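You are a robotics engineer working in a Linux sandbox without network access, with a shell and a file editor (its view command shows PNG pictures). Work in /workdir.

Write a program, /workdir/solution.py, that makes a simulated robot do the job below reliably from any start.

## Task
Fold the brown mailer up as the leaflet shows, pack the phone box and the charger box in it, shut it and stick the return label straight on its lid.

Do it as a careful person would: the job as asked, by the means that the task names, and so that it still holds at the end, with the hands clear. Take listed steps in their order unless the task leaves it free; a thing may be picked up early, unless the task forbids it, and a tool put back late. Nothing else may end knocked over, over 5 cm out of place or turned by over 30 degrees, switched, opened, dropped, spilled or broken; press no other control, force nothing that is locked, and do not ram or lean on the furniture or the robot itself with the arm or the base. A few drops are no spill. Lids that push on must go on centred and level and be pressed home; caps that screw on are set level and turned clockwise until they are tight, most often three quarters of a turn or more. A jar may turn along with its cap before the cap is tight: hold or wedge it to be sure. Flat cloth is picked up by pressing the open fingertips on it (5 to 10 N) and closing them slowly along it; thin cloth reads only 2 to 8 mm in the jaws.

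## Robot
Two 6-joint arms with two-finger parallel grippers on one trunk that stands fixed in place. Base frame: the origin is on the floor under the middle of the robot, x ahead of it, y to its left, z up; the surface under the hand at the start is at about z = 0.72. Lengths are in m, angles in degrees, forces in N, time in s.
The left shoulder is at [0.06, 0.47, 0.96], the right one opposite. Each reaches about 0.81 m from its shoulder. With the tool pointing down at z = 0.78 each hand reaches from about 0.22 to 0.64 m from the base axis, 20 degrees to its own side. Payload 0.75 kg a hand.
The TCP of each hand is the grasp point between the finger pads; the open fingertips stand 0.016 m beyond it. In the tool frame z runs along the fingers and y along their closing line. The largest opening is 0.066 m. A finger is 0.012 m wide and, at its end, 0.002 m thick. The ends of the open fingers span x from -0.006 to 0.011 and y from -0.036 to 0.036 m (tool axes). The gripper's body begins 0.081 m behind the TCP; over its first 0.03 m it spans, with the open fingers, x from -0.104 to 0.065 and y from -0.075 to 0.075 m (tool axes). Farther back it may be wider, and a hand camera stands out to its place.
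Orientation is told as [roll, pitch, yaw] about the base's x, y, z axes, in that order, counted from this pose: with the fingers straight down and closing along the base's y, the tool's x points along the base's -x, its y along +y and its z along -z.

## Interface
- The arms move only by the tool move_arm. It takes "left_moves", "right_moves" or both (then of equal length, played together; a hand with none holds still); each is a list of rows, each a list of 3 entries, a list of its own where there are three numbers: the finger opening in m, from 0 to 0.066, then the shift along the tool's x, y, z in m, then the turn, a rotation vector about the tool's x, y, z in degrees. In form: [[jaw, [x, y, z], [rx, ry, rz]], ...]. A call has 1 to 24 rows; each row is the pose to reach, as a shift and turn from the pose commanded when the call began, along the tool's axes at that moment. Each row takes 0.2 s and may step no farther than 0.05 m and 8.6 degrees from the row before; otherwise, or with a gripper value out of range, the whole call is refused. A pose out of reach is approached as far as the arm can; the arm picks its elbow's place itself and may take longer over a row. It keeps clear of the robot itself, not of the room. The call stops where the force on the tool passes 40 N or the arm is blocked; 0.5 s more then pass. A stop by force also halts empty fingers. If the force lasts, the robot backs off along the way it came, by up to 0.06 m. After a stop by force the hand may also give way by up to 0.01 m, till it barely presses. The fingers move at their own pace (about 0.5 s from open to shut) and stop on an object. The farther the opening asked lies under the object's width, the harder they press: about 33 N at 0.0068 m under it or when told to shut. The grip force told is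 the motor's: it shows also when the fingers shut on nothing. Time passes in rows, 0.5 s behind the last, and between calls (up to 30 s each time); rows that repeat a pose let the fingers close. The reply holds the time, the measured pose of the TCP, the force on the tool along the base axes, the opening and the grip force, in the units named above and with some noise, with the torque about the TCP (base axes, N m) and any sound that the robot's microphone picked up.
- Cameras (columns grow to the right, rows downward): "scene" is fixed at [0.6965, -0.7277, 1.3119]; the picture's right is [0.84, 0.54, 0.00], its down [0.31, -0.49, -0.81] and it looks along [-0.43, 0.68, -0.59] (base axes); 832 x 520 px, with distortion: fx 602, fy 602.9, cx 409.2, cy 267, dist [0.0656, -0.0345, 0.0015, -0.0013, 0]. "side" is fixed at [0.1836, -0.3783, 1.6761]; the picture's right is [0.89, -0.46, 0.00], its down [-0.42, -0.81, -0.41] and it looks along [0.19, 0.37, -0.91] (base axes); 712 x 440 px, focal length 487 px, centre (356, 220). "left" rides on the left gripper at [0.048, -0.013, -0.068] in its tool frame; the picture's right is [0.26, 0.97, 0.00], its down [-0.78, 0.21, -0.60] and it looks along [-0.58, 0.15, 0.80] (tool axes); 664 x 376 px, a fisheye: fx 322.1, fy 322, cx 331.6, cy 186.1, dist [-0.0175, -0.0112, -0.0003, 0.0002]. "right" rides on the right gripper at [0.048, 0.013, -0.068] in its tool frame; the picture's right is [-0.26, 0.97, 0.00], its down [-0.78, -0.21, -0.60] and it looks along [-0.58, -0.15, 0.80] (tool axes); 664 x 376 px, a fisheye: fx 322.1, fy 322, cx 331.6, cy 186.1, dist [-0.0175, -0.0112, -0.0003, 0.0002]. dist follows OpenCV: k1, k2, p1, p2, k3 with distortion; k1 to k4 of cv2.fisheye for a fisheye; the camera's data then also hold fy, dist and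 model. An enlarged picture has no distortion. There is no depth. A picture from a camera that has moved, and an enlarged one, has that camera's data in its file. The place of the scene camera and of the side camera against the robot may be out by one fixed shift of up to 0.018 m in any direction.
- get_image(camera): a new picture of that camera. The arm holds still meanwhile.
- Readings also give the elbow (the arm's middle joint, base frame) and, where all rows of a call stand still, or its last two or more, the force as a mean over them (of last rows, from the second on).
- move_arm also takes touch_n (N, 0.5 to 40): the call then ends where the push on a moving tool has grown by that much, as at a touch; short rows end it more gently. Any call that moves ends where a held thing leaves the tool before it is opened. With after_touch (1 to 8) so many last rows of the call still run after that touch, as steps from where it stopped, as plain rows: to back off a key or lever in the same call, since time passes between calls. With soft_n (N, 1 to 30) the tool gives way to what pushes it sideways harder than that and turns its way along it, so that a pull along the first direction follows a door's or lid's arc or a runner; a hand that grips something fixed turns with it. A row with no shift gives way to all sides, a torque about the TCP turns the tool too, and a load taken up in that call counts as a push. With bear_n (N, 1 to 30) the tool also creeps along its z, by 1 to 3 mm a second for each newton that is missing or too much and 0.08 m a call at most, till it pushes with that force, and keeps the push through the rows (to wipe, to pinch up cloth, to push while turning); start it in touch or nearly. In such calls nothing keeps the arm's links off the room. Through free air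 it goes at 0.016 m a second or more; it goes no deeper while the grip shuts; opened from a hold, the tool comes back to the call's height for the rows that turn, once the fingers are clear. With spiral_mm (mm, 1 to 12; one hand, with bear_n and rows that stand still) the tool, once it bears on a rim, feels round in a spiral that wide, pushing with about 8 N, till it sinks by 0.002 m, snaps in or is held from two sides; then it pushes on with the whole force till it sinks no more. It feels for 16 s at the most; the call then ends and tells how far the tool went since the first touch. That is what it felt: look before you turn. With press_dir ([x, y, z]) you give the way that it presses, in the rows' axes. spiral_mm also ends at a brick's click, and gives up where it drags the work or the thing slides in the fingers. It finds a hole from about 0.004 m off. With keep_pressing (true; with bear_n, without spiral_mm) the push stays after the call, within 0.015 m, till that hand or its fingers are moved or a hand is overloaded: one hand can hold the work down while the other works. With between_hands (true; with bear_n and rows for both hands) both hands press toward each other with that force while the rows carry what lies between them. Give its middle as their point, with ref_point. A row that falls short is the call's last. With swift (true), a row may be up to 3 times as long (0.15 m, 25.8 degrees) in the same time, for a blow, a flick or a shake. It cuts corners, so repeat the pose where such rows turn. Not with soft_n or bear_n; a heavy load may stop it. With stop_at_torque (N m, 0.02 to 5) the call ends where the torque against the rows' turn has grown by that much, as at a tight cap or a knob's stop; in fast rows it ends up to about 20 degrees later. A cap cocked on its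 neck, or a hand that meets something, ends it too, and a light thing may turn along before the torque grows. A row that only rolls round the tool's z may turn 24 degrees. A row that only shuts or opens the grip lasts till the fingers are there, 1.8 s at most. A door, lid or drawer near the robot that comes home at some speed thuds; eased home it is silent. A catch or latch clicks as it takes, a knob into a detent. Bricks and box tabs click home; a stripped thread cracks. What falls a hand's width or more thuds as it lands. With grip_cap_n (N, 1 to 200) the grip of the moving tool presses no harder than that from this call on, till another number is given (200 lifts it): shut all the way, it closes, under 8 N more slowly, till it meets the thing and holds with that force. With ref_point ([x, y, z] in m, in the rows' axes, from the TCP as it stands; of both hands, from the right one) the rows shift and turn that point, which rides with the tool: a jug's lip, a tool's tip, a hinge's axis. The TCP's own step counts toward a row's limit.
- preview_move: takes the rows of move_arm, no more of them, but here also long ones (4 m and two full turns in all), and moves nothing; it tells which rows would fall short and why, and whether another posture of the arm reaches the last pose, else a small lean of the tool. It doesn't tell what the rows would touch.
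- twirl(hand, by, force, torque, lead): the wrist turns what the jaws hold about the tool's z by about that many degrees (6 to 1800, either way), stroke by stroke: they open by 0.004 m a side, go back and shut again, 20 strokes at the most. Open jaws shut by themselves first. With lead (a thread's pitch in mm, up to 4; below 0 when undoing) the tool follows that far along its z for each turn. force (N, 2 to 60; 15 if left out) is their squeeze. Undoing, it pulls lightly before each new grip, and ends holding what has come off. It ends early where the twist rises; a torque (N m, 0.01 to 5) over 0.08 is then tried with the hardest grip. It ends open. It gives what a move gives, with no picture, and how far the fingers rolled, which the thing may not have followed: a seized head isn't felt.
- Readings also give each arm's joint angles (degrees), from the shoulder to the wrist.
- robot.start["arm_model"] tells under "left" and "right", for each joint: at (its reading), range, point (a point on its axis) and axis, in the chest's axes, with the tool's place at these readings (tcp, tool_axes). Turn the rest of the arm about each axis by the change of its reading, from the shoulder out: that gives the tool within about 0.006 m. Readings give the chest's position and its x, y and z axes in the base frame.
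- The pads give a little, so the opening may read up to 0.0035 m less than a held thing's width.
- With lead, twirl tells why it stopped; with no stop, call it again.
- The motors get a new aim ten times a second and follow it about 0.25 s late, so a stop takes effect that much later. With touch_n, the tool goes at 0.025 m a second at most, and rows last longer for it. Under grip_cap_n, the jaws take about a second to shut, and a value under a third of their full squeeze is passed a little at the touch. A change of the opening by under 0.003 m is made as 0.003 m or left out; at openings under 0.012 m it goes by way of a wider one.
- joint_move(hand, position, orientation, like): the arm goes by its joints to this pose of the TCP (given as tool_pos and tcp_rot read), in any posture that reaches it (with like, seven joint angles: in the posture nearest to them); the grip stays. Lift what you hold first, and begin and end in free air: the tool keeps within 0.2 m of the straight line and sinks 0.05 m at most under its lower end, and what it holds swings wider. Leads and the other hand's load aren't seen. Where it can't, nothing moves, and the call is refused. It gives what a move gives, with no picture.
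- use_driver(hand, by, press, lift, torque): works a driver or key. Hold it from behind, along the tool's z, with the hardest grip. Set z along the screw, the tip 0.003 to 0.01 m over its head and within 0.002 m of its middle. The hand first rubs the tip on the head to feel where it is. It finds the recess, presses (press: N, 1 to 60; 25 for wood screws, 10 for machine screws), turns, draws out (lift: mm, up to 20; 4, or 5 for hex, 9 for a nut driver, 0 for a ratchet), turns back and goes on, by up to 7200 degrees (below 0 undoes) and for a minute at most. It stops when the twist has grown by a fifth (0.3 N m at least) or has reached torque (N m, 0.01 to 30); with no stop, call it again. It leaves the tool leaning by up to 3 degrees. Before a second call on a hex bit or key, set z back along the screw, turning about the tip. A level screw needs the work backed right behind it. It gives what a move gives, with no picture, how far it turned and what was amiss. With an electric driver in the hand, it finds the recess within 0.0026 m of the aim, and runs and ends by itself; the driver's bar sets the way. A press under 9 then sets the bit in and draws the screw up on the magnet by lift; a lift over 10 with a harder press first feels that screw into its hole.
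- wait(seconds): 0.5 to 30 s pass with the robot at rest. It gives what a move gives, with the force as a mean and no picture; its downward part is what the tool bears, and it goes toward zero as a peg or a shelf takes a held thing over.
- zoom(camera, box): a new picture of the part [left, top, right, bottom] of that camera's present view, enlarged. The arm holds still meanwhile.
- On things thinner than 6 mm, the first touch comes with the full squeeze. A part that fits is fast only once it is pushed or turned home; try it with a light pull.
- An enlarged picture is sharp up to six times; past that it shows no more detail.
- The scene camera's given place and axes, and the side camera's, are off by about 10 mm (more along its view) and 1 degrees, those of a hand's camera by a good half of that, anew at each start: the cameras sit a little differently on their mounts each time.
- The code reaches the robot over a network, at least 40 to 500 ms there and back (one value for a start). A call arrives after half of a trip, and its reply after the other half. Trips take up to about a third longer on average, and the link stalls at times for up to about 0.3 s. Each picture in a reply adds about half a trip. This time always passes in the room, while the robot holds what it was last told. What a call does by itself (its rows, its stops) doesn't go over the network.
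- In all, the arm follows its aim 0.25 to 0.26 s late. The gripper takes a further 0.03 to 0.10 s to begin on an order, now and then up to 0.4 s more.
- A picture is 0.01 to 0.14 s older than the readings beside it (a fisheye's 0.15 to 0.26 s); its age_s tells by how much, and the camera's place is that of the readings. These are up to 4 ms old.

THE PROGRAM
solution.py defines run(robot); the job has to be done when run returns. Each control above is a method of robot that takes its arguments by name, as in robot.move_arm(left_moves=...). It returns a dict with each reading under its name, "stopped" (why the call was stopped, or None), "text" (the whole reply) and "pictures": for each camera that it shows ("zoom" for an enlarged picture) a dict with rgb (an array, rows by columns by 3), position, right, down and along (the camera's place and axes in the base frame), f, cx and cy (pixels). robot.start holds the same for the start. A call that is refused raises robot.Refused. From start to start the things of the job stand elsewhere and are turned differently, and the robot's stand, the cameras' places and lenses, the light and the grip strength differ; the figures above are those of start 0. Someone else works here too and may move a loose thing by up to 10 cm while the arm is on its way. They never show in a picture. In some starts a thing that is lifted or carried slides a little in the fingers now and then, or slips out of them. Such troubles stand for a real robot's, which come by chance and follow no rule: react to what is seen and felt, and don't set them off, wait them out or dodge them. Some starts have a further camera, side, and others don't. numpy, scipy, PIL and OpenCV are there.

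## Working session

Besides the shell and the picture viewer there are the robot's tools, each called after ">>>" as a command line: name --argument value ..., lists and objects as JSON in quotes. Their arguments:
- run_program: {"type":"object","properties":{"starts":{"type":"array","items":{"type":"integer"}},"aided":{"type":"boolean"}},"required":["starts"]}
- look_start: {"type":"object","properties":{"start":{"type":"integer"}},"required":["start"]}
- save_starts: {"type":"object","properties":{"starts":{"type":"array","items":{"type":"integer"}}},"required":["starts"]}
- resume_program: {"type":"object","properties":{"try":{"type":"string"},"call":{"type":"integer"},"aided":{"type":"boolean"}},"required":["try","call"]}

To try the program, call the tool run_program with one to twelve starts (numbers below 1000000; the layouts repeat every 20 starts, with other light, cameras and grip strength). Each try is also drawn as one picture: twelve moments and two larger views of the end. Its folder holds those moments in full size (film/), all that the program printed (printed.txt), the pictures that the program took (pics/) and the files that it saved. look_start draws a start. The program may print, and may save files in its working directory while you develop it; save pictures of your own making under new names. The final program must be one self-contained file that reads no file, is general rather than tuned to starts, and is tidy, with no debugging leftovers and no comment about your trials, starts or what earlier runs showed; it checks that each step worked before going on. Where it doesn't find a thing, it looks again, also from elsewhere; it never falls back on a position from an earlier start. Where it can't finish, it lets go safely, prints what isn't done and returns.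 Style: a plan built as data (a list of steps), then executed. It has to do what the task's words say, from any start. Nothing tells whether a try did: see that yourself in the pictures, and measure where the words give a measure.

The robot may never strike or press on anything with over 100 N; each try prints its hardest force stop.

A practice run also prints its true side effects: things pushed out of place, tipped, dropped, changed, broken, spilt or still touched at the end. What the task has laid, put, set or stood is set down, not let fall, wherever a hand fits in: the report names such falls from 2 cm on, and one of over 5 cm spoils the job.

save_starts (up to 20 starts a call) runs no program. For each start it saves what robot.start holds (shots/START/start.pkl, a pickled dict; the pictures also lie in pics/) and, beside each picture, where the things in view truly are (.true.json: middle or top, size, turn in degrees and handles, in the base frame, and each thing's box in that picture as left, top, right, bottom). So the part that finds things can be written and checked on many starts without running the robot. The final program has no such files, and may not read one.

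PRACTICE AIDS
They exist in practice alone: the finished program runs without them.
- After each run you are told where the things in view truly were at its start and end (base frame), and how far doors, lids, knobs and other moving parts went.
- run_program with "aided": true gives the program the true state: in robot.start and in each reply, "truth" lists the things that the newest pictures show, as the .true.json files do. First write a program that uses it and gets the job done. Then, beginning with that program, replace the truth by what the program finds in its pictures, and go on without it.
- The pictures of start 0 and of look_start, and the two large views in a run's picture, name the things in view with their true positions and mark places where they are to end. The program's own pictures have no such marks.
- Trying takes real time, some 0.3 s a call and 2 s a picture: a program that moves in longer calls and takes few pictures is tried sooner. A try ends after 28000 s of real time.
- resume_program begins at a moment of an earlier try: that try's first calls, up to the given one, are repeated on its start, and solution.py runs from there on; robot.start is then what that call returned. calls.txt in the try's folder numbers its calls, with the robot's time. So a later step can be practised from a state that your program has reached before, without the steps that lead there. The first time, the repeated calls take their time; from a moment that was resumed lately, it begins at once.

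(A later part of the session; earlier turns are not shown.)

>>> run_program --starts '[6,9,13,17,18,2]' --aided true

```text
start 6: the program ran to its end; ended at 1525 s after 710 calls; force stops 0; side effects: none; picture: runs/074_start6/film.png
truly, at the start (base frame, m): brown mailer middle [0.268, 0.11, 0.721], turned -76.0 degrees; phone box middle [0.469, 0.361, 0.729], turned -170.0 degrees; brown mailer inside top [0.272, 0.111, 0.723], turned -76.0 degrees; charger box middle [0.34, 0.324, 0.729], turned -48.0 degrees; return label middle [0.443, -0.177, 0.795], turned -80.0 degrees; brown mailer left lid wing middle [0.408, 0.257, 0.721], turned to 0.0 degrees (shut 90.0, open 0.0); brown mailer left back ear middle [0.321, 0.247, 0.721], turned to 0.0 degrees (shut 90.0, open 0.0); brown mailer left inner wall middle [0.222, 0.298, 0.721], turned to 0.0 degrees (shut 90.0, open 0.0); brown mailer right outer wall middle [0.299, -0.014, 0.721], turned to -0.0 degrees (shut 90.0, open 0.0); brown mailer right wall top middle [0.306, -0.046, 0.721], turned to 0.0 degrees (shut 90.0, open 0.0); brown mailer right inner wall middle [0.314, -0.077, 0.721], turned to 0.0 degrees (shut 90.0, open 0.0); brown mailer left wall top middle [0.229, 0.266, 0.721], turned to 0.0 degrees (shut 90.0, open 0.0); brown mailer right front ear middle [0.214, -0.027, 0.721], turned to -0.0 degrees (shut 90.0, open 0.0); brown mailer right back ear middle [0.379, 0.014, 0.721], turned to 0.0 degrees (shut 90.0, open 0.0); brown mailer left outer wall middle [0.237, 0.234, 0.721], turned to -0.0 degrees (shut 90.0, open 0.0); brown mailer front wall middle [0.185, 0.09, 0.721], turned to 0.0 degrees (shut 90.0, open 0.0)
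truly, at the end (base frame, m): brown mailer middle [0.395, -0.004, 0.721], turned -90.0 degrees; phone box middle [0.406, -0.004, 0.732], turned 90.0 degrees; charger box middle [0.388, -0.005, 0.75], turned -91.0 degrees; return label middle [0.395, -0.027, 0.78], turned -91.0 degrees; label feeder middle [0.485, -0.17, 0.757], turned -80.0 degrees; silver charging socket middle [0.355, -0.305, 0.722], turned -90.0 degrees; brown mailer left wall top middle [0.396, 0.091, 0.781], turned to 89.7 degrees (shut 90.0, open 0.0); brown mailer right wall top middle [0.395, -0.099, 0.78], turned to 93.0 degrees (shut 90.0, open 0.0); white display middle [0.425, -0.33, 0.722], turned -90.0 degrees; brown mailer left outer wall middle [0.396, 0.095, 0.751], turned to 89.5 degrees (shut 90.0, open 0.0); red earpiece middle [0.355, -0.355, 0.722], turned -90.0 degrees; brown mailer left lid wing middle [0.397, 0.084, 0.757], turned to 88.9 degrees (shut 90.0, open 0.0); brown mailer left inner wall middle [0.396, 0.088, 0.752], turned to 89.6 degrees (shut 90.0, open 0.0); brown mailer right outer wall middle [0.395, -0.102, 0.751], turned to 89.5 degrees (shut 90.0, open 0.0); brown mailer left front ear middle [0.364, 0.092, 0.75], turned to 89.5 degrees (shut 90.0, open 0.0); brown mailer left back ear middle [0.427, 0.091, 0.749], turned to 89.5 degrees (shut 90.0, open 0.0)
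truly, parts that move: brown mailer left lid wing turns from 90 (shut) to 0 (open) degrees: 0 at the start, -1.4 to 95 on the way, 88.9 at the end; brown mailer left back ear turns from 90 (shut) to 0 (open) degrees: 0 at the start, -28.5 to 161.5 on the way, 89.5 at the end; brown mailer left inner wall turns from 90 (shut) to 0 (open) degrees: 0 at the start, 0 to 110.5 on the way, 89.6 at the end; brown mailer right outer wall turns from 90 (shut) to 0 (open) degrees: -0 at the start, -3.6 to 90.5 on the way, 89.5 at the end; brown mailer right wall top turns from 90 (shut) to 0 (open) degrees: 0 at the start, -0.1 to 99.7 on the way, 93 at the end; brown mailer right inner wall turns from 90 (shut) to 0 (open) degrees: 0 at the start, 0 to 107.6 on the way, 86.3 at the end; brown mailer left wall top turns from 90 (shut) to 0 (open) degrees: 0 at the start, -0.4 to 97.6 on the way, 89.7 at the end; brown mailer right front ear turns from 90 (shut) to 0 (open) degrees: -0 at the start, -37.1 to 167 on the way, 89.5 at the end
DONE @ 710 [([0.395, -0.004, 0.721], -90.0, 0), ([0.395, -0.027, 0.78], -91.0, 2)]
real 890

start 9: the program ran to its end; ended at 1215 s after 743 calls; force stops 1, the hardest at 40 N; side effects: none; picture: runs/074_start9/film.png
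truly, at the start (base frame, m): brown mailer middle [0.342, -0.013, 0.721], turned -113.0 degrees; phone box middle [0.529, 0.198, 0.729], turned 114.0 degrees; brown mailer inside top [0.345, -0.015, 0.723], turned -113.0 degrees; charger box middle [0.266, 0.251, 0.729], turned -116.0 degrees; return label middle [0.485, -0.296, 0.795], turned -103.0 degrees; brown mailer right back ear middle [0.374, -0.156, 0.721], turned to 0.0 degrees (shut 90.0, open 0.0); brown mailer right lid wing middle [0.458, -0.179, 0.721], turned to 0.0 degrees (shut 90.0, open 0.0); brown mailer right outer wall middle [0.292, -0.131, 0.721], turned to -0.0 degrees (shut 90.0, open 0.0); brown mailer right wall top middle [0.28, -0.162, 0.721], turned to 0.0 degrees (shut 90.0, open 0.0); brown mailer right inner wall middle [0.267, -0.191, 0.721], turned to 0.0 degrees (shut 90.0, open 0.0); brown mailer back wall middle [0.421, -0.046, 0.721], turned to -0.0 degrees (shut 90.0, open 0.0); label feeder middle [0.526, -0.306, 0.757], turned -103.0 degrees; brown mailer lid middle [0.499, -0.078, 0.721], turned to -0.0 degrees (shut 90.0, open 0.0); brown mailer right front ear middle [0.217, -0.091, 0.721], turned to -0.0 degrees (shut 90.0, open 0.0); brown mailer left front ear middle [0.309, 0.13, 0.721], turned to -0.0 degrees (shut 90.0, open 0.0); brown mailer left wall top middle [0.403, 0.136, 0.721], turned to 0.0 degrees (shut 90.0, open 0.0)
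truly, at the end (base frame, m): brown mailer middle [0.408, 0.041, 0.778], turned -83.0 degrees; phone box middle [0.392, 0.22, 0.729], turned 78.0 degrees; brown mailer inside top [0.41, 0.041, 0.774], turned -83.0 degrees; charger box middle [0.356, 0.048, 0.729], turned -88.0 degrees; return label middle [0.485, -0.296, 0.795], turned -103.0 degrees; brown mailer left front ear middle [0.424, 0.138, 0.81], turned to 89.5 degrees (shut 90.0, open 0.0); brown mailer right front ear middle [0.448, -0.05, 0.81], turned to 89.5 degrees (shut 90.0, open 0.0); brown mailer left outer wall middle [0.425, 0.142, 0.778], turned to 89.5 degrees (shut 90.0, open 0.0); brown mailer right outer wall middle [0.45, -0.054, 0.778], turned to 89.5 degrees (shut 90.0, open 0.0); brown mailer left inner wall middle [0.426, 0.135, 0.778], turned to 85.8 degrees (shut 90.0, open 0.0); brown mailer right inner wall middle [0.449, -0.046, 0.778], turned to 85.8 degrees (shut 90.0, open 0.0); label feeder middle [0.526, -0.306, 0.757], turned -103.0 degrees; brown mailer left wall top middle [0.455, 0.142, 0.778], turned to 93.5 degrees (shut 90.0, open 0.0); brown mailer right wall top middle [0.478, -0.047, 0.778], turned to 93.5 degrees (shut 90.0, open 0.0); brown mailer left back ear middle [0.424, 0.138, 0.747], turned to 89.5 degrees (shut 90.0, open 0.0); brown mailer right back ear middle [0.448, -0.05, 0.747], turned to 89.5 degrees (shut 90.0, open 0.0)
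truly, parts that move: brown mailer right back ear turns from 90 (shut) to 0 (open) degrees: 0 at the start, -27.8 to 172 on the way, 89.5 at the end; brown mailer right lid wing turns from 90 (shut) to 0 (open) degrees: 0 at the start, -1.8 to 1.3 on the way, 1.3 at the end; brown mailer right outer wall turns from 90 (shut) to 0 (open) degrees: -0 at the start, -0.2 to 90.4 on the way, 89.5 at the end; brown mailer right wall top turns from 90 (shut) to 0 (open) degrees: 0 at the start, -0.8 to 99.7 on the way, 93.5 at the end; brown mailer right inner wall turns from 90 (shut) to 0 (open) degrees: 0 at the start, 0 to 111.7 on the way, 85.8 at the end; brown mailer back wall turns from 90 (shut) to 0 (open) degrees: -0 at the start, -0.1 to 90.6 on the way, 90.3 at the end; brown mailer lid turns from 90 (shut) to 0 (open) degrees: -0 at the start, -0.5 to 17.7 on the way, 14.8 at the end; brown mailer right front ear turns from 90 (shut) to 0 (open) degrees: -0 at the start, -27.9 to 167.5 on the way, 89.5 at the end
FAILED fold the lid's wings in
real 765

start 13: the program ran to its end; ended at 1362 s after 687 calls; force stops 6, the hardest at 42 N; side effects: none; picture: runs/074_start13/film.png
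truly, at the start (base frame, m): brown mailer middle [0.252, 0.106, 0.721], turned -96.0 degrees; phone box middle [0.562, 0.277, 0.729], turned 36.0 degrees; brown mailer inside top [0.256, 0.106, 0.723], turned -96.0 degrees; charger box middle [0.413, 0.336, 0.729], turned -155.0 degrees; return label middle [0.358, -0.243, 0.795], turned -94.0 degrees; brown mailer right outer wall middle [0.239, -0.021, 0.721], turned to -0.0 degrees (shut 90.0, open 0.0); brown mailer right back ear middle [0.324, -0.021, 0.721], turned to 0.0 degrees (shut 90.0, open 0.0); brown mailer right wall top middle [0.236, -0.054, 0.721], turned to 0.0 degrees (shut 90.0, open 0.0); brown mailer right inner wall middle [0.233, -0.086, 0.721], turned to 0.0 degrees (shut 90.0, open 0.0); brown mailer back wall middle [0.337, 0.098, 0.721], turned to -0.0 degrees (shut 90.0, open 0.0); brown mailer right front ear middle [0.156, -0.005, 0.721], turned to -0.0 degrees (shut 90.0, open 0.0); brown mailer right lid wing middle [0.412, -0.018, 0.721], turned to 0.0 degrees (shut 90.0, open 0.0); brown mailer front wall middle [0.166, 0.115, 0.721], turned to 0.0 degrees (shut 90.0, open 0.0); brown mailer lid middle [0.421, 0.09, 0.721], turned to -0.0 degrees (shut 90.0, open 0.0); brown mailer left back ear middle [0.347, 0.218, 0.721], turned to 0.0 degrees (shut 90.0, open 0.0); brown mailer left outer wall middle [0.264, 0.234, 0.721], turned to -0.0 degrees (shut 90.0, open 0.0)
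truly, at the end (base frame, m): brown mailer middle [0.374, -0.084, 0.722], turned -86.0 degrees; phone box middle [0.352, 0.061, 0.763], turned -86.0 degrees; brown mailer inside top [0.378, -0.084, 0.724], turned -86.0 degrees; charger box middle [0.41, 0.362, 0.729], turned 165.0 degrees; return label middle [0.356, -0.246, 0.795], turned -92.0 degrees; brown mailer left lid wing middle [0.408, 0.019, 0.837], turned to 54.5 degrees (shut 90.0, open 0.0); brown mailer right lid wing middle [0.438, -0.188, 0.838], turned to 1.4 degrees (shut 90.0, open 0.0); label feeder middle [0.399, -0.247, 0.757], turned -92.0 degrees; silver charging socket middle [0.355, -0.355, 0.722], turned -90.0 degrees; white display middle [0.425, -0.38, 0.722], turned -90.0 degrees; brown mailer left wall top middle [0.367, 0.011, 0.78], turned to 93.4 degrees (shut 90.0, open 0.0); brown mailer right wall top middle [0.38, -0.179, 0.782], turned to 90.9 degrees (shut 90.0, open 0.0); red earpiece middle [0.355, -0.405, 0.722], turned -90.0 degrees; brown mailer right outer wall middle [0.38, -0.182, 0.753], turned to 89.5 degrees (shut 90.0, open 0.0); brown mailer left outer wall middle [0.367, 0.014, 0.751], turned to 89.5 degrees (shut 90.0, open 0.0); blue battery cover middle [0.275, -0.36, 0.724], turned -90.0 degrees
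truly, parts that move: brown mailer right outer wall turns from 90 (shut) to 0 (open) degrees: -0 at the start, -9.9 to 90.5 on the way, 89.5 at the end; brown mailer right back ear turns from 90 (shut) to 0 (open) degrees: 0 at the start, -19 to 170.7 on the way, 89.5 at the end; brown mailer right wall top turns from 90 (shut) to 0 (open) degrees: 0 at the start, -0.3 to 99.9 on the way, 90.9 at the end; brown mailer right inner wall turns from 90 (shut) to 0 (open) degrees: 0 at the start, 0 to 106.4 on the way, 88.4 at the end; brown mailer back wall turns from 90 (shut) to 0 (open) degrees: -0 at the start, -0.2 to 90.7 on the way, 89.5 at the end; brown mailer right front ear turns from 90 (shut) to 0 (open) degrees: -0 at the start, -22.6 to 167.5 on the way, 89.5 at the end; brown mailer right lid wing turns from 90 (shut) to 0 (open) degrees: 0 at the start, -1.5 to 4.7 on the way, 1.4 at the end; brown mailer front wall turns from 90 (shut) to 0 (open) degrees: 0 at the start, 0 to 144.4 on the way, 89.6 at the end
FAILED pack the charger box
real 849

start 17: the program ran to its end; ended at 355 s after 270 calls; force stops 0; side effects: none; picture: runs/074_start17/film.png
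truly, at the start (base frame, m): brown mailer middle [0.313, -0.054, 0.721], turned -59.0 degrees; phone box middle [0.5, 0.194, 0.729], turned -15.0 degrees; brown mailer inside top [0.317, -0.052, 0.723], turned -59.0 degrees; charger box middle [0.374, 0.24, 0.729], turned 17.0 degrees; return label middle [0.381, -0.337, 0.795], turned -67.0 degrees; brown mailer right outer wall middle [0.379, -0.164, 0.722], turned to 0.0 degrees (shut 90.0, open 0.0); brown mailer right wall top middle [0.395, -0.192, 0.722], turned to -0.0 degrees (shut 90.0, open 0.0); brown mailer right inner wall middle [0.412, -0.22, 0.722], turned to -0.0 degrees (shut 90.0, open 0.0); label feeder middle [0.42, -0.32, 0.757], turned -67.0 degrees; brown mailer right front ear middle [0.302, -0.2, 0.721], turned to -0.0 degrees (shut 90.0, open 0.0); brown mailer right back ear middle [0.447, -0.114, 0.722], turned to 0.0 degrees (shut 90.0, open 0.0); brown mailer front wall middle [0.24, -0.097, 0.721], turned to -0.0 degrees (shut 90.0, open 0.0); brown mailer back wall middle [0.387, -0.01, 0.721], turned to -0.0 degrees (shut 90.0, open 0.0); brown mailer left back ear middle [0.325, 0.093, 0.722], turned to 0.0 degrees (shut 90.0, open 0.0); brown mailer right lid wing middle [0.516, -0.06, 0.721], turned to 0.0 degrees (shut 90.0, open 0.0); brown mailer left lid wing middle [0.405, 0.127, 0.722], turned to 0.0 degrees (shut 90.0, open 0.0)
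truly, at the end (base frame, m): brown mailer middle [0.335, -0.033, 0.722], turned -88.0 degrees; phone box middle [0.5, 0.194, 0.729], turned -15.0 degrees; brown mailer inside top [0.339, -0.033, 0.723], turned -88.0 degrees; charger box middle [0.374, 0.24, 0.729], turned 17.0 degrees; return label middle [0.381, -0.337, 0.795], turned -67.0 degrees; label feeder middle [0.42, -0.32, 0.757], turned -67.0 degrees; brown mailer left inner wall middle [0.328, 0.16, 0.722], turned to -0.0 degrees (shut 90.0, open 0.0); brown mailer right inner wall middle [0.343, -0.226, 0.722], turned to -0.0 degrees (shut 90.0, open 0.0); brown mailer left wall top middle [0.329, 0.127, 0.722], turned to -0.0 degrees (shut 90.0, open 0.0); brown mailer right wall top middle [0.341, -0.194, 0.722], turned to -0.0 degrees (shut 90.0, open 0.0); brown mailer left outer wall middle [0.33, 0.095, 0.722], turned to 0.1 degrees (shut 90.0, open 0.0); brown mailer right outer wall middle [0.34, -0.161, 0.722], turned to 0.0 degrees (shut 90.0, open 0.0); brown mailer left front ear middle [0.246, 0.083, 0.722], turned to 0.0 degrees (shut 90.0, open 0.0); brown mailer left back ear middle [0.415, 0.09, 0.722], turned to 0.3 degrees (shut 90.0, open 0.0); brown mailer right front ear middle [0.255, -0.156, 0.722], turned to 0.2 degrees (shut 90.0, open 0.0); brown mailer right back ear middle [0.424, -0.15, 0.722], turned to 0.1 degrees (shut 90.0, open 0.0)
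truly, parts that move: brown mailer right outer wall turns from 90 (shut) to 0 (open) degrees: 0 at the start, 0 to 0.2 on the way, 0 at the end; brown mailer right wall top turns from 90 (shut) to 0 (open) degrees: -0 at the start, -0 to -0 on the way, -0 at the end; brown mailer right inner wall turns from 90 (shut) to 0 (open) degrees: -0 at the start, -0 to -0 on the way, -0 at the end; brown mailer right front ear turns from 90 (shut) to 0 (open) degrees: -0 at the start, -0 to 0.2 on the way, 0.2 at the end; brown mailer right back ear turns from 90 (shut) to 0 (open) degrees: 0 at the start, 0 to 0.1 on the way, 0.1 at the end; brown mailer front wall turns from 90 (shut) to 0 (open) degrees: -0 at the start, -0 to -0 on the way, 0 at the end; brown mailer back wall turns from 90 (shut) to 0 (open) degrees: -0 at the start, -0 to -0 on the way, 0 at the end; brown mailer left back ear turns from 90 (shut) to 0 (open) degrees: 0 at the start, 0 to 0.3 on the way, 0.3 at the end
FAILED raise the front wall
real 234

start 18: the program ran to its end; ended at 717 s after 366 calls; force stops 0; side effects: none; picture: runs/074_start18/film.png
truly, at the start (base frame, m): brown mailer middle [0.306, -0.139, 0.721], turned -88.0 degrees; phone box middle [0.481, 0.152, 0.729], turned 87.0 degrees; brown mailer inside top [0.31, -0.139, 0.723], turned -88.0 degrees; charger box middle [0.335, 0.189, 0.729], turned -64.0 degrees; return label middle [0.397, -0.373, 0.795], turned -86.0 degrees; label feeder middle [0.44, -0.37, 0.757], turned -86.0 degrees; brown mailer right back ear middle [0.395, -0.256, 0.721], turned to 0.0 degrees (shut 90.0, open 0.0); brown mailer right wall top middle [0.311, -0.3, 0.721], turned to 0.0 degrees (shut 90.0, open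 0.0); brown mailer right outer wall middle [0.31, -0.267, 0.721], turned to -0.0 degrees (shut 90.0, open 0.0); brown mailer right inner wall middle [0.312, -0.332, 0.721], turned to 0.0 degrees (shut 90.0, open 0.0); brown mailer left inner wall middle [0.3, 0.054, 0.721], turned to 0.0 degrees (shut 90.0, open 0.0); brown mailer left wall top middle [0.301, 0.021, 0.721], turned to 0.0 degrees (shut 90.0, open 0.0); brown mailer right lid wing middle [0.481, -0.243, 0.721], turned to 0.0 degrees (shut 90.0, open 0.0); brown mailer left outer wall middle [0.302, -0.011, 0.721], turned to -0.0 degrees (shut 90.0, open 0.0); brown mailer left back ear middle [0.387, -0.017, 0.721], turned to 0.0 degrees (shut 90.0, open 0.0); brown mailer right front ear middle [0.225, -0.262, 0.721], turned to -0.0 degrees (shut 90.0, open 0.0)
truly, at the end (base frame, m): brown mailer middle [0.332, -0.007, 0.722], turned -89.0 degrees; phone box middle [0.482, 0.169, 0.729], turned 92.0 degrees; brown mailer inside top [0.336, -0.007, 0.723], turned -89.0 degrees; charger box middle [0.342, 0.249, 0.729], turned -84.0 degrees; return label middle [0.397, -0.373, 0.795], turned -86.0 degrees; brown mailer left lid wing middle [0.393, 0.102, 0.836], turned to 0.8 degrees (shut 90.0, open 0.0); brown mailer right lid wing middle [0.397, -0.115, 0.836], turned to 0.2 degrees (shut 90.0, open 0.0); brown mailer left inner wall middle [0.329, 0.186, 0.723], turned to 0.1 degrees (shut 90.0, open 0.0); brown mailer right inner wall middle [0.335, -0.201, 0.722], turned to 0.4 degrees (shut 90.0, open 0.0); brown mailer left wall top middle [0.33, 0.153, 0.723], turned to 0.3 degrees (shut 90.0, open 0.0); brown mailer right wall top middle [0.334, -0.168, 0.721], turned to 0.0 degrees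 (shut 90.0, open 0.0); brown mailer left back ear middle [0.392, 0.113, 0.749], turned to -9.1 degrees (shut 90.0, open 0.0); brown mailer right front ear middle [0.276, -0.128, 0.75], turned to 0.3 degrees (shut 90.0, open 0.0); brown mailer left front ear middle [0.267, 0.111, 0.749], turned to -12.1 degrees (shut 90.0, open 0.0); brown mailer right back ear middle [0.396, -0.126, 0.749], turned to -9.6 degrees (shut 90.0, open 0.0); label feeder middle [0.44, -0.37, 0.757], turned -86.0 degrees
truly, parts that move: brown mailer right back ear turns from 90 (shut) to 0 (open) degrees: 0 at the start, -27.7 to 36.3 on the way, -9.6 at the end; brown mailer right wall top turns from 90 (shut) to 0 (open) degrees: 0 at the start, -0.1 to 0.7 on the way, 0 at the end; brown mailer right outer wall turns from 90 (shut) to 0 (open) degrees: -0 at the start, -2.7 to 1.1 on the way, -0 at the end; brown mailer right inner wall turns from 90 (shut) to 0 (open) degrees: 0 at the start, 0 to 1.4 on the way, 0.4 at the end; brown mailer left inner wall turns from 90 (shut) to 0 (open) degrees: 0 at the start, 0 to 2.1 on the way, 0.1 at the end; brown mailer left wall top turns from 90 (shut) to 0 (open) degrees: 0 at the start, -0.2 to 1.3 on the way, 0.3 at the end; brown mailer right lid wing turns from 90 (shut) to 0 (open) degrees: 0 at the start, 0 to 0.3 on the way, 0.2 at the end; brown mailer left outer wall turns from 90 (shut) to 0 (open) degrees: -0 at the start, -4.5 to 1.1 on the way, 0.9 at the end
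FAILED raise the back wall
real 493

start 2: the program ran to its end; ended at 915 s after 539 calls; force stops 4, the hardest at 47 N; side effects: pa phone was dropped, not set down; phone box was let fall 9 cm into its place; picture: runs/074_start2/film.png
truly, at the start (base frame, m): brown mailer middle [0.263, -0.011, 0.721], turned -106.0 degrees; phone box middle [0.521, 0.186, 0.729], turned -61.0 degrees; brown mailer inside top [0.267, -0.012, 0.723], turned -106.0 degrees; charger box middle [0.412, 0.263, 0.729], turned -58.0 degrees; return label middle [0.425, -0.266, 0.795], turned -121.0 degrees; brown mailer left inner wall middle [0.316, 0.174, 0.721], turned to 0.0 degrees (shut 90.0, open 0.0); brown mailer left wall top middle [0.307, 0.143, 0.721], turned to 0.0 degrees (shut 90.0, open 0.0); brown mailer left outer wall middle [0.298, 0.112, 0.721], turned to -0.0 degrees (shut 90.0, open 0.0); brown mailer left back ear middle [0.377, 0.081, 0.721], turned to 0.0 degrees (shut 90.0, open 0.0); brown mailer right back ear middle [0.311, -0.15, 0.721], turned to 0.0 degrees (shut 90.0, open 0.0); brown mailer right lid wing middle [0.397, -0.163, 0.721], turned to 0.0 degrees (shut 90.0, open 0.0); brown mailer back wall middle [0.346, -0.035, 0.721], turned to -0.0 degrees (shut 90.0, open 0.0); brown mailer left front ear middle [0.214, 0.127, 0.721], turned to -0.0 degrees (shut 90.0, open 0.0); brown mailer right outer wall middle [0.227, -0.134, 0.721], turned to -0.0 degrees (shut 90.0, open 0.0); brown mailer lid middle [0.427, -0.058, 0.721], turned to -0.0 degrees (shut 90.0, open 0.0); brown mailer left lid wing middle [0.457, 0.046, 0.721], turned to 0.0 degrees (shut 90.0, open 0.0)
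truly, at the end (base frame, m): brown mailer middle [0.365, -0.169, 0.721], turned -45.0 degrees; phone box middle [0.36, 0.012, 0.729], turned -89.0 degrees; brown mailer inside top [0.368, -0.166, 0.723], turned -45.0 degrees; charger box middle [0.412, 0.263, 0.729], turned -58.0 degrees; return label middle [0.436, -0.264, 0.795], turned -127.0 degrees; brown mailer right lid wing middle [0.482, -0.206, 0.836], turned to -0.0 degrees (shut 90.0, open 0.0); brown mailer right wall top middle [0.432, -0.236, 0.78], turned to 90.8 degrees (shut 90.0, open 0.0); label feeder middle [0.47, -0.289, 0.757], turned -126.0 degrees; brown mailer right front ear middle [0.41, -0.258, 0.75], turned to 89.5 degrees (shut 90.0, open 0.0); brown mailer right outer wall middle [0.435, -0.238, 0.751], turned to 89.5 degrees (shut 90.0, open 0.0); brown mailer right inner wall middle [0.429, -0.233, 0.751], turned to 88.5 degrees (shut 90.0, open 0.0); brown mailer right back ear middle [0.455, -0.214, 0.75], turned to 89.5 degrees (shut 90.0, open 0.0); brown mailer tuck flap middle [0.404, -0.13, 0.916], turned to 1.2 degrees (shut 90.0, open 0.0); brown mailer lid middle [0.405, -0.129, 0.835], turned to 0.7 degrees (shut 90.0, open 0.0); brown mailer front wall middle [0.325, -0.209, 0.751], turned to 89.5 degrees (shut 90.0, open 0.0); brown mailer left lid wing middle [0.328, -0.052, 0.836], turned to 1.5 degrees (shut 90.0, open 0.0)
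truly, parts that move: brown mailer left inner wall turns from 90 (shut) to 0 (open) degrees: 0 at the start, 0 to 111 on the way, 86.7 at the end; brown mailer left wall top turns from 90 (shut) to 0 (open) degrees: 0 at the start, -0.5 to 99.5 on the way, 92.6 at the end; brown mailer left outer wall turns from 90 (shut) to 0 (open) degrees: -0 at the start, -0.2 to 90.5 on the way, 89.5 at the end; brown mailer left back ear turns from 90 (shut) to 0 (open) degrees: 0 at the start, -29 to 170.6 on the way, 89.5 at the end; brown mailer right back ear turns from 90 (shut) to 0 (open) degrees: 0 at the start, -19.6 to 154.6 on the way, 89.5 at the end; brown mailer right lid wing turns from 90 (shut) to 0 (open) degrees: 0 at the start, 0 to 0.9 on the way, -0 at the end; brown mailer back wall turns from 90 (shut) to 0 (open) degrees: -0 at the start, -0.4 to 144.7 on the way, 89.7 at the end; brown mailer left front ear turns from 90 (shut) to 0 (open) degrees: -0 at the start, -26.8 to 164.2 on the way, 89.5 at the end
FAILED pack the phone box
real 616
```

```bash
cd /workdir; ls; ls src dev; wc -l src/*; ls runs | tail -12
```

```text
__pycache__
dev
geo.py
pics
poses.json
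rect.py
runs
shots
solution.py
src
start0
tab.py
top.py
dev:
a1.py
a2.py
a3.py
a4.py
a5.py
a6.py
a7.py
a8.py
base.py
cal6.pkl
calib.py
calls.py
chk.py
dry.py
e1.py
e2.py
e3.py
e4.py
e5.py
e6.py
e7.py
e8.py
e9.py
exp.py
fake.py
fk.sh
lay.py
mk.sh
ml.py
model.py
outl.py
p1.py
p2.py
p3.py
p4.py
p5.py
paths.py
q1.py
q2.py
sheet.py
steps.py
util.py

src:
a_math.py
b_arms.py
c_model.py
d_vision.py
e_calib.py
f_strokes.py
g_room.py
h_job.py
mk.sh
z_aided.py
  191 src/a_math.py
  267 src/b_arms.py
   62 src/c_model.py
   61 src/d_vision.py
   38 src/e_calib.py
  349 src/f_strokes.py
  202 src/g_room.py
  230 src/h_job.py
    3 src/mk.sh
  101 src/z_aided.py
 1504 total
068_start4
069_start4
070_start4
071_start4
072_start4
073_start4
074_start13
074_start17
074_start18
074_start2
074_start6
074_start9
```

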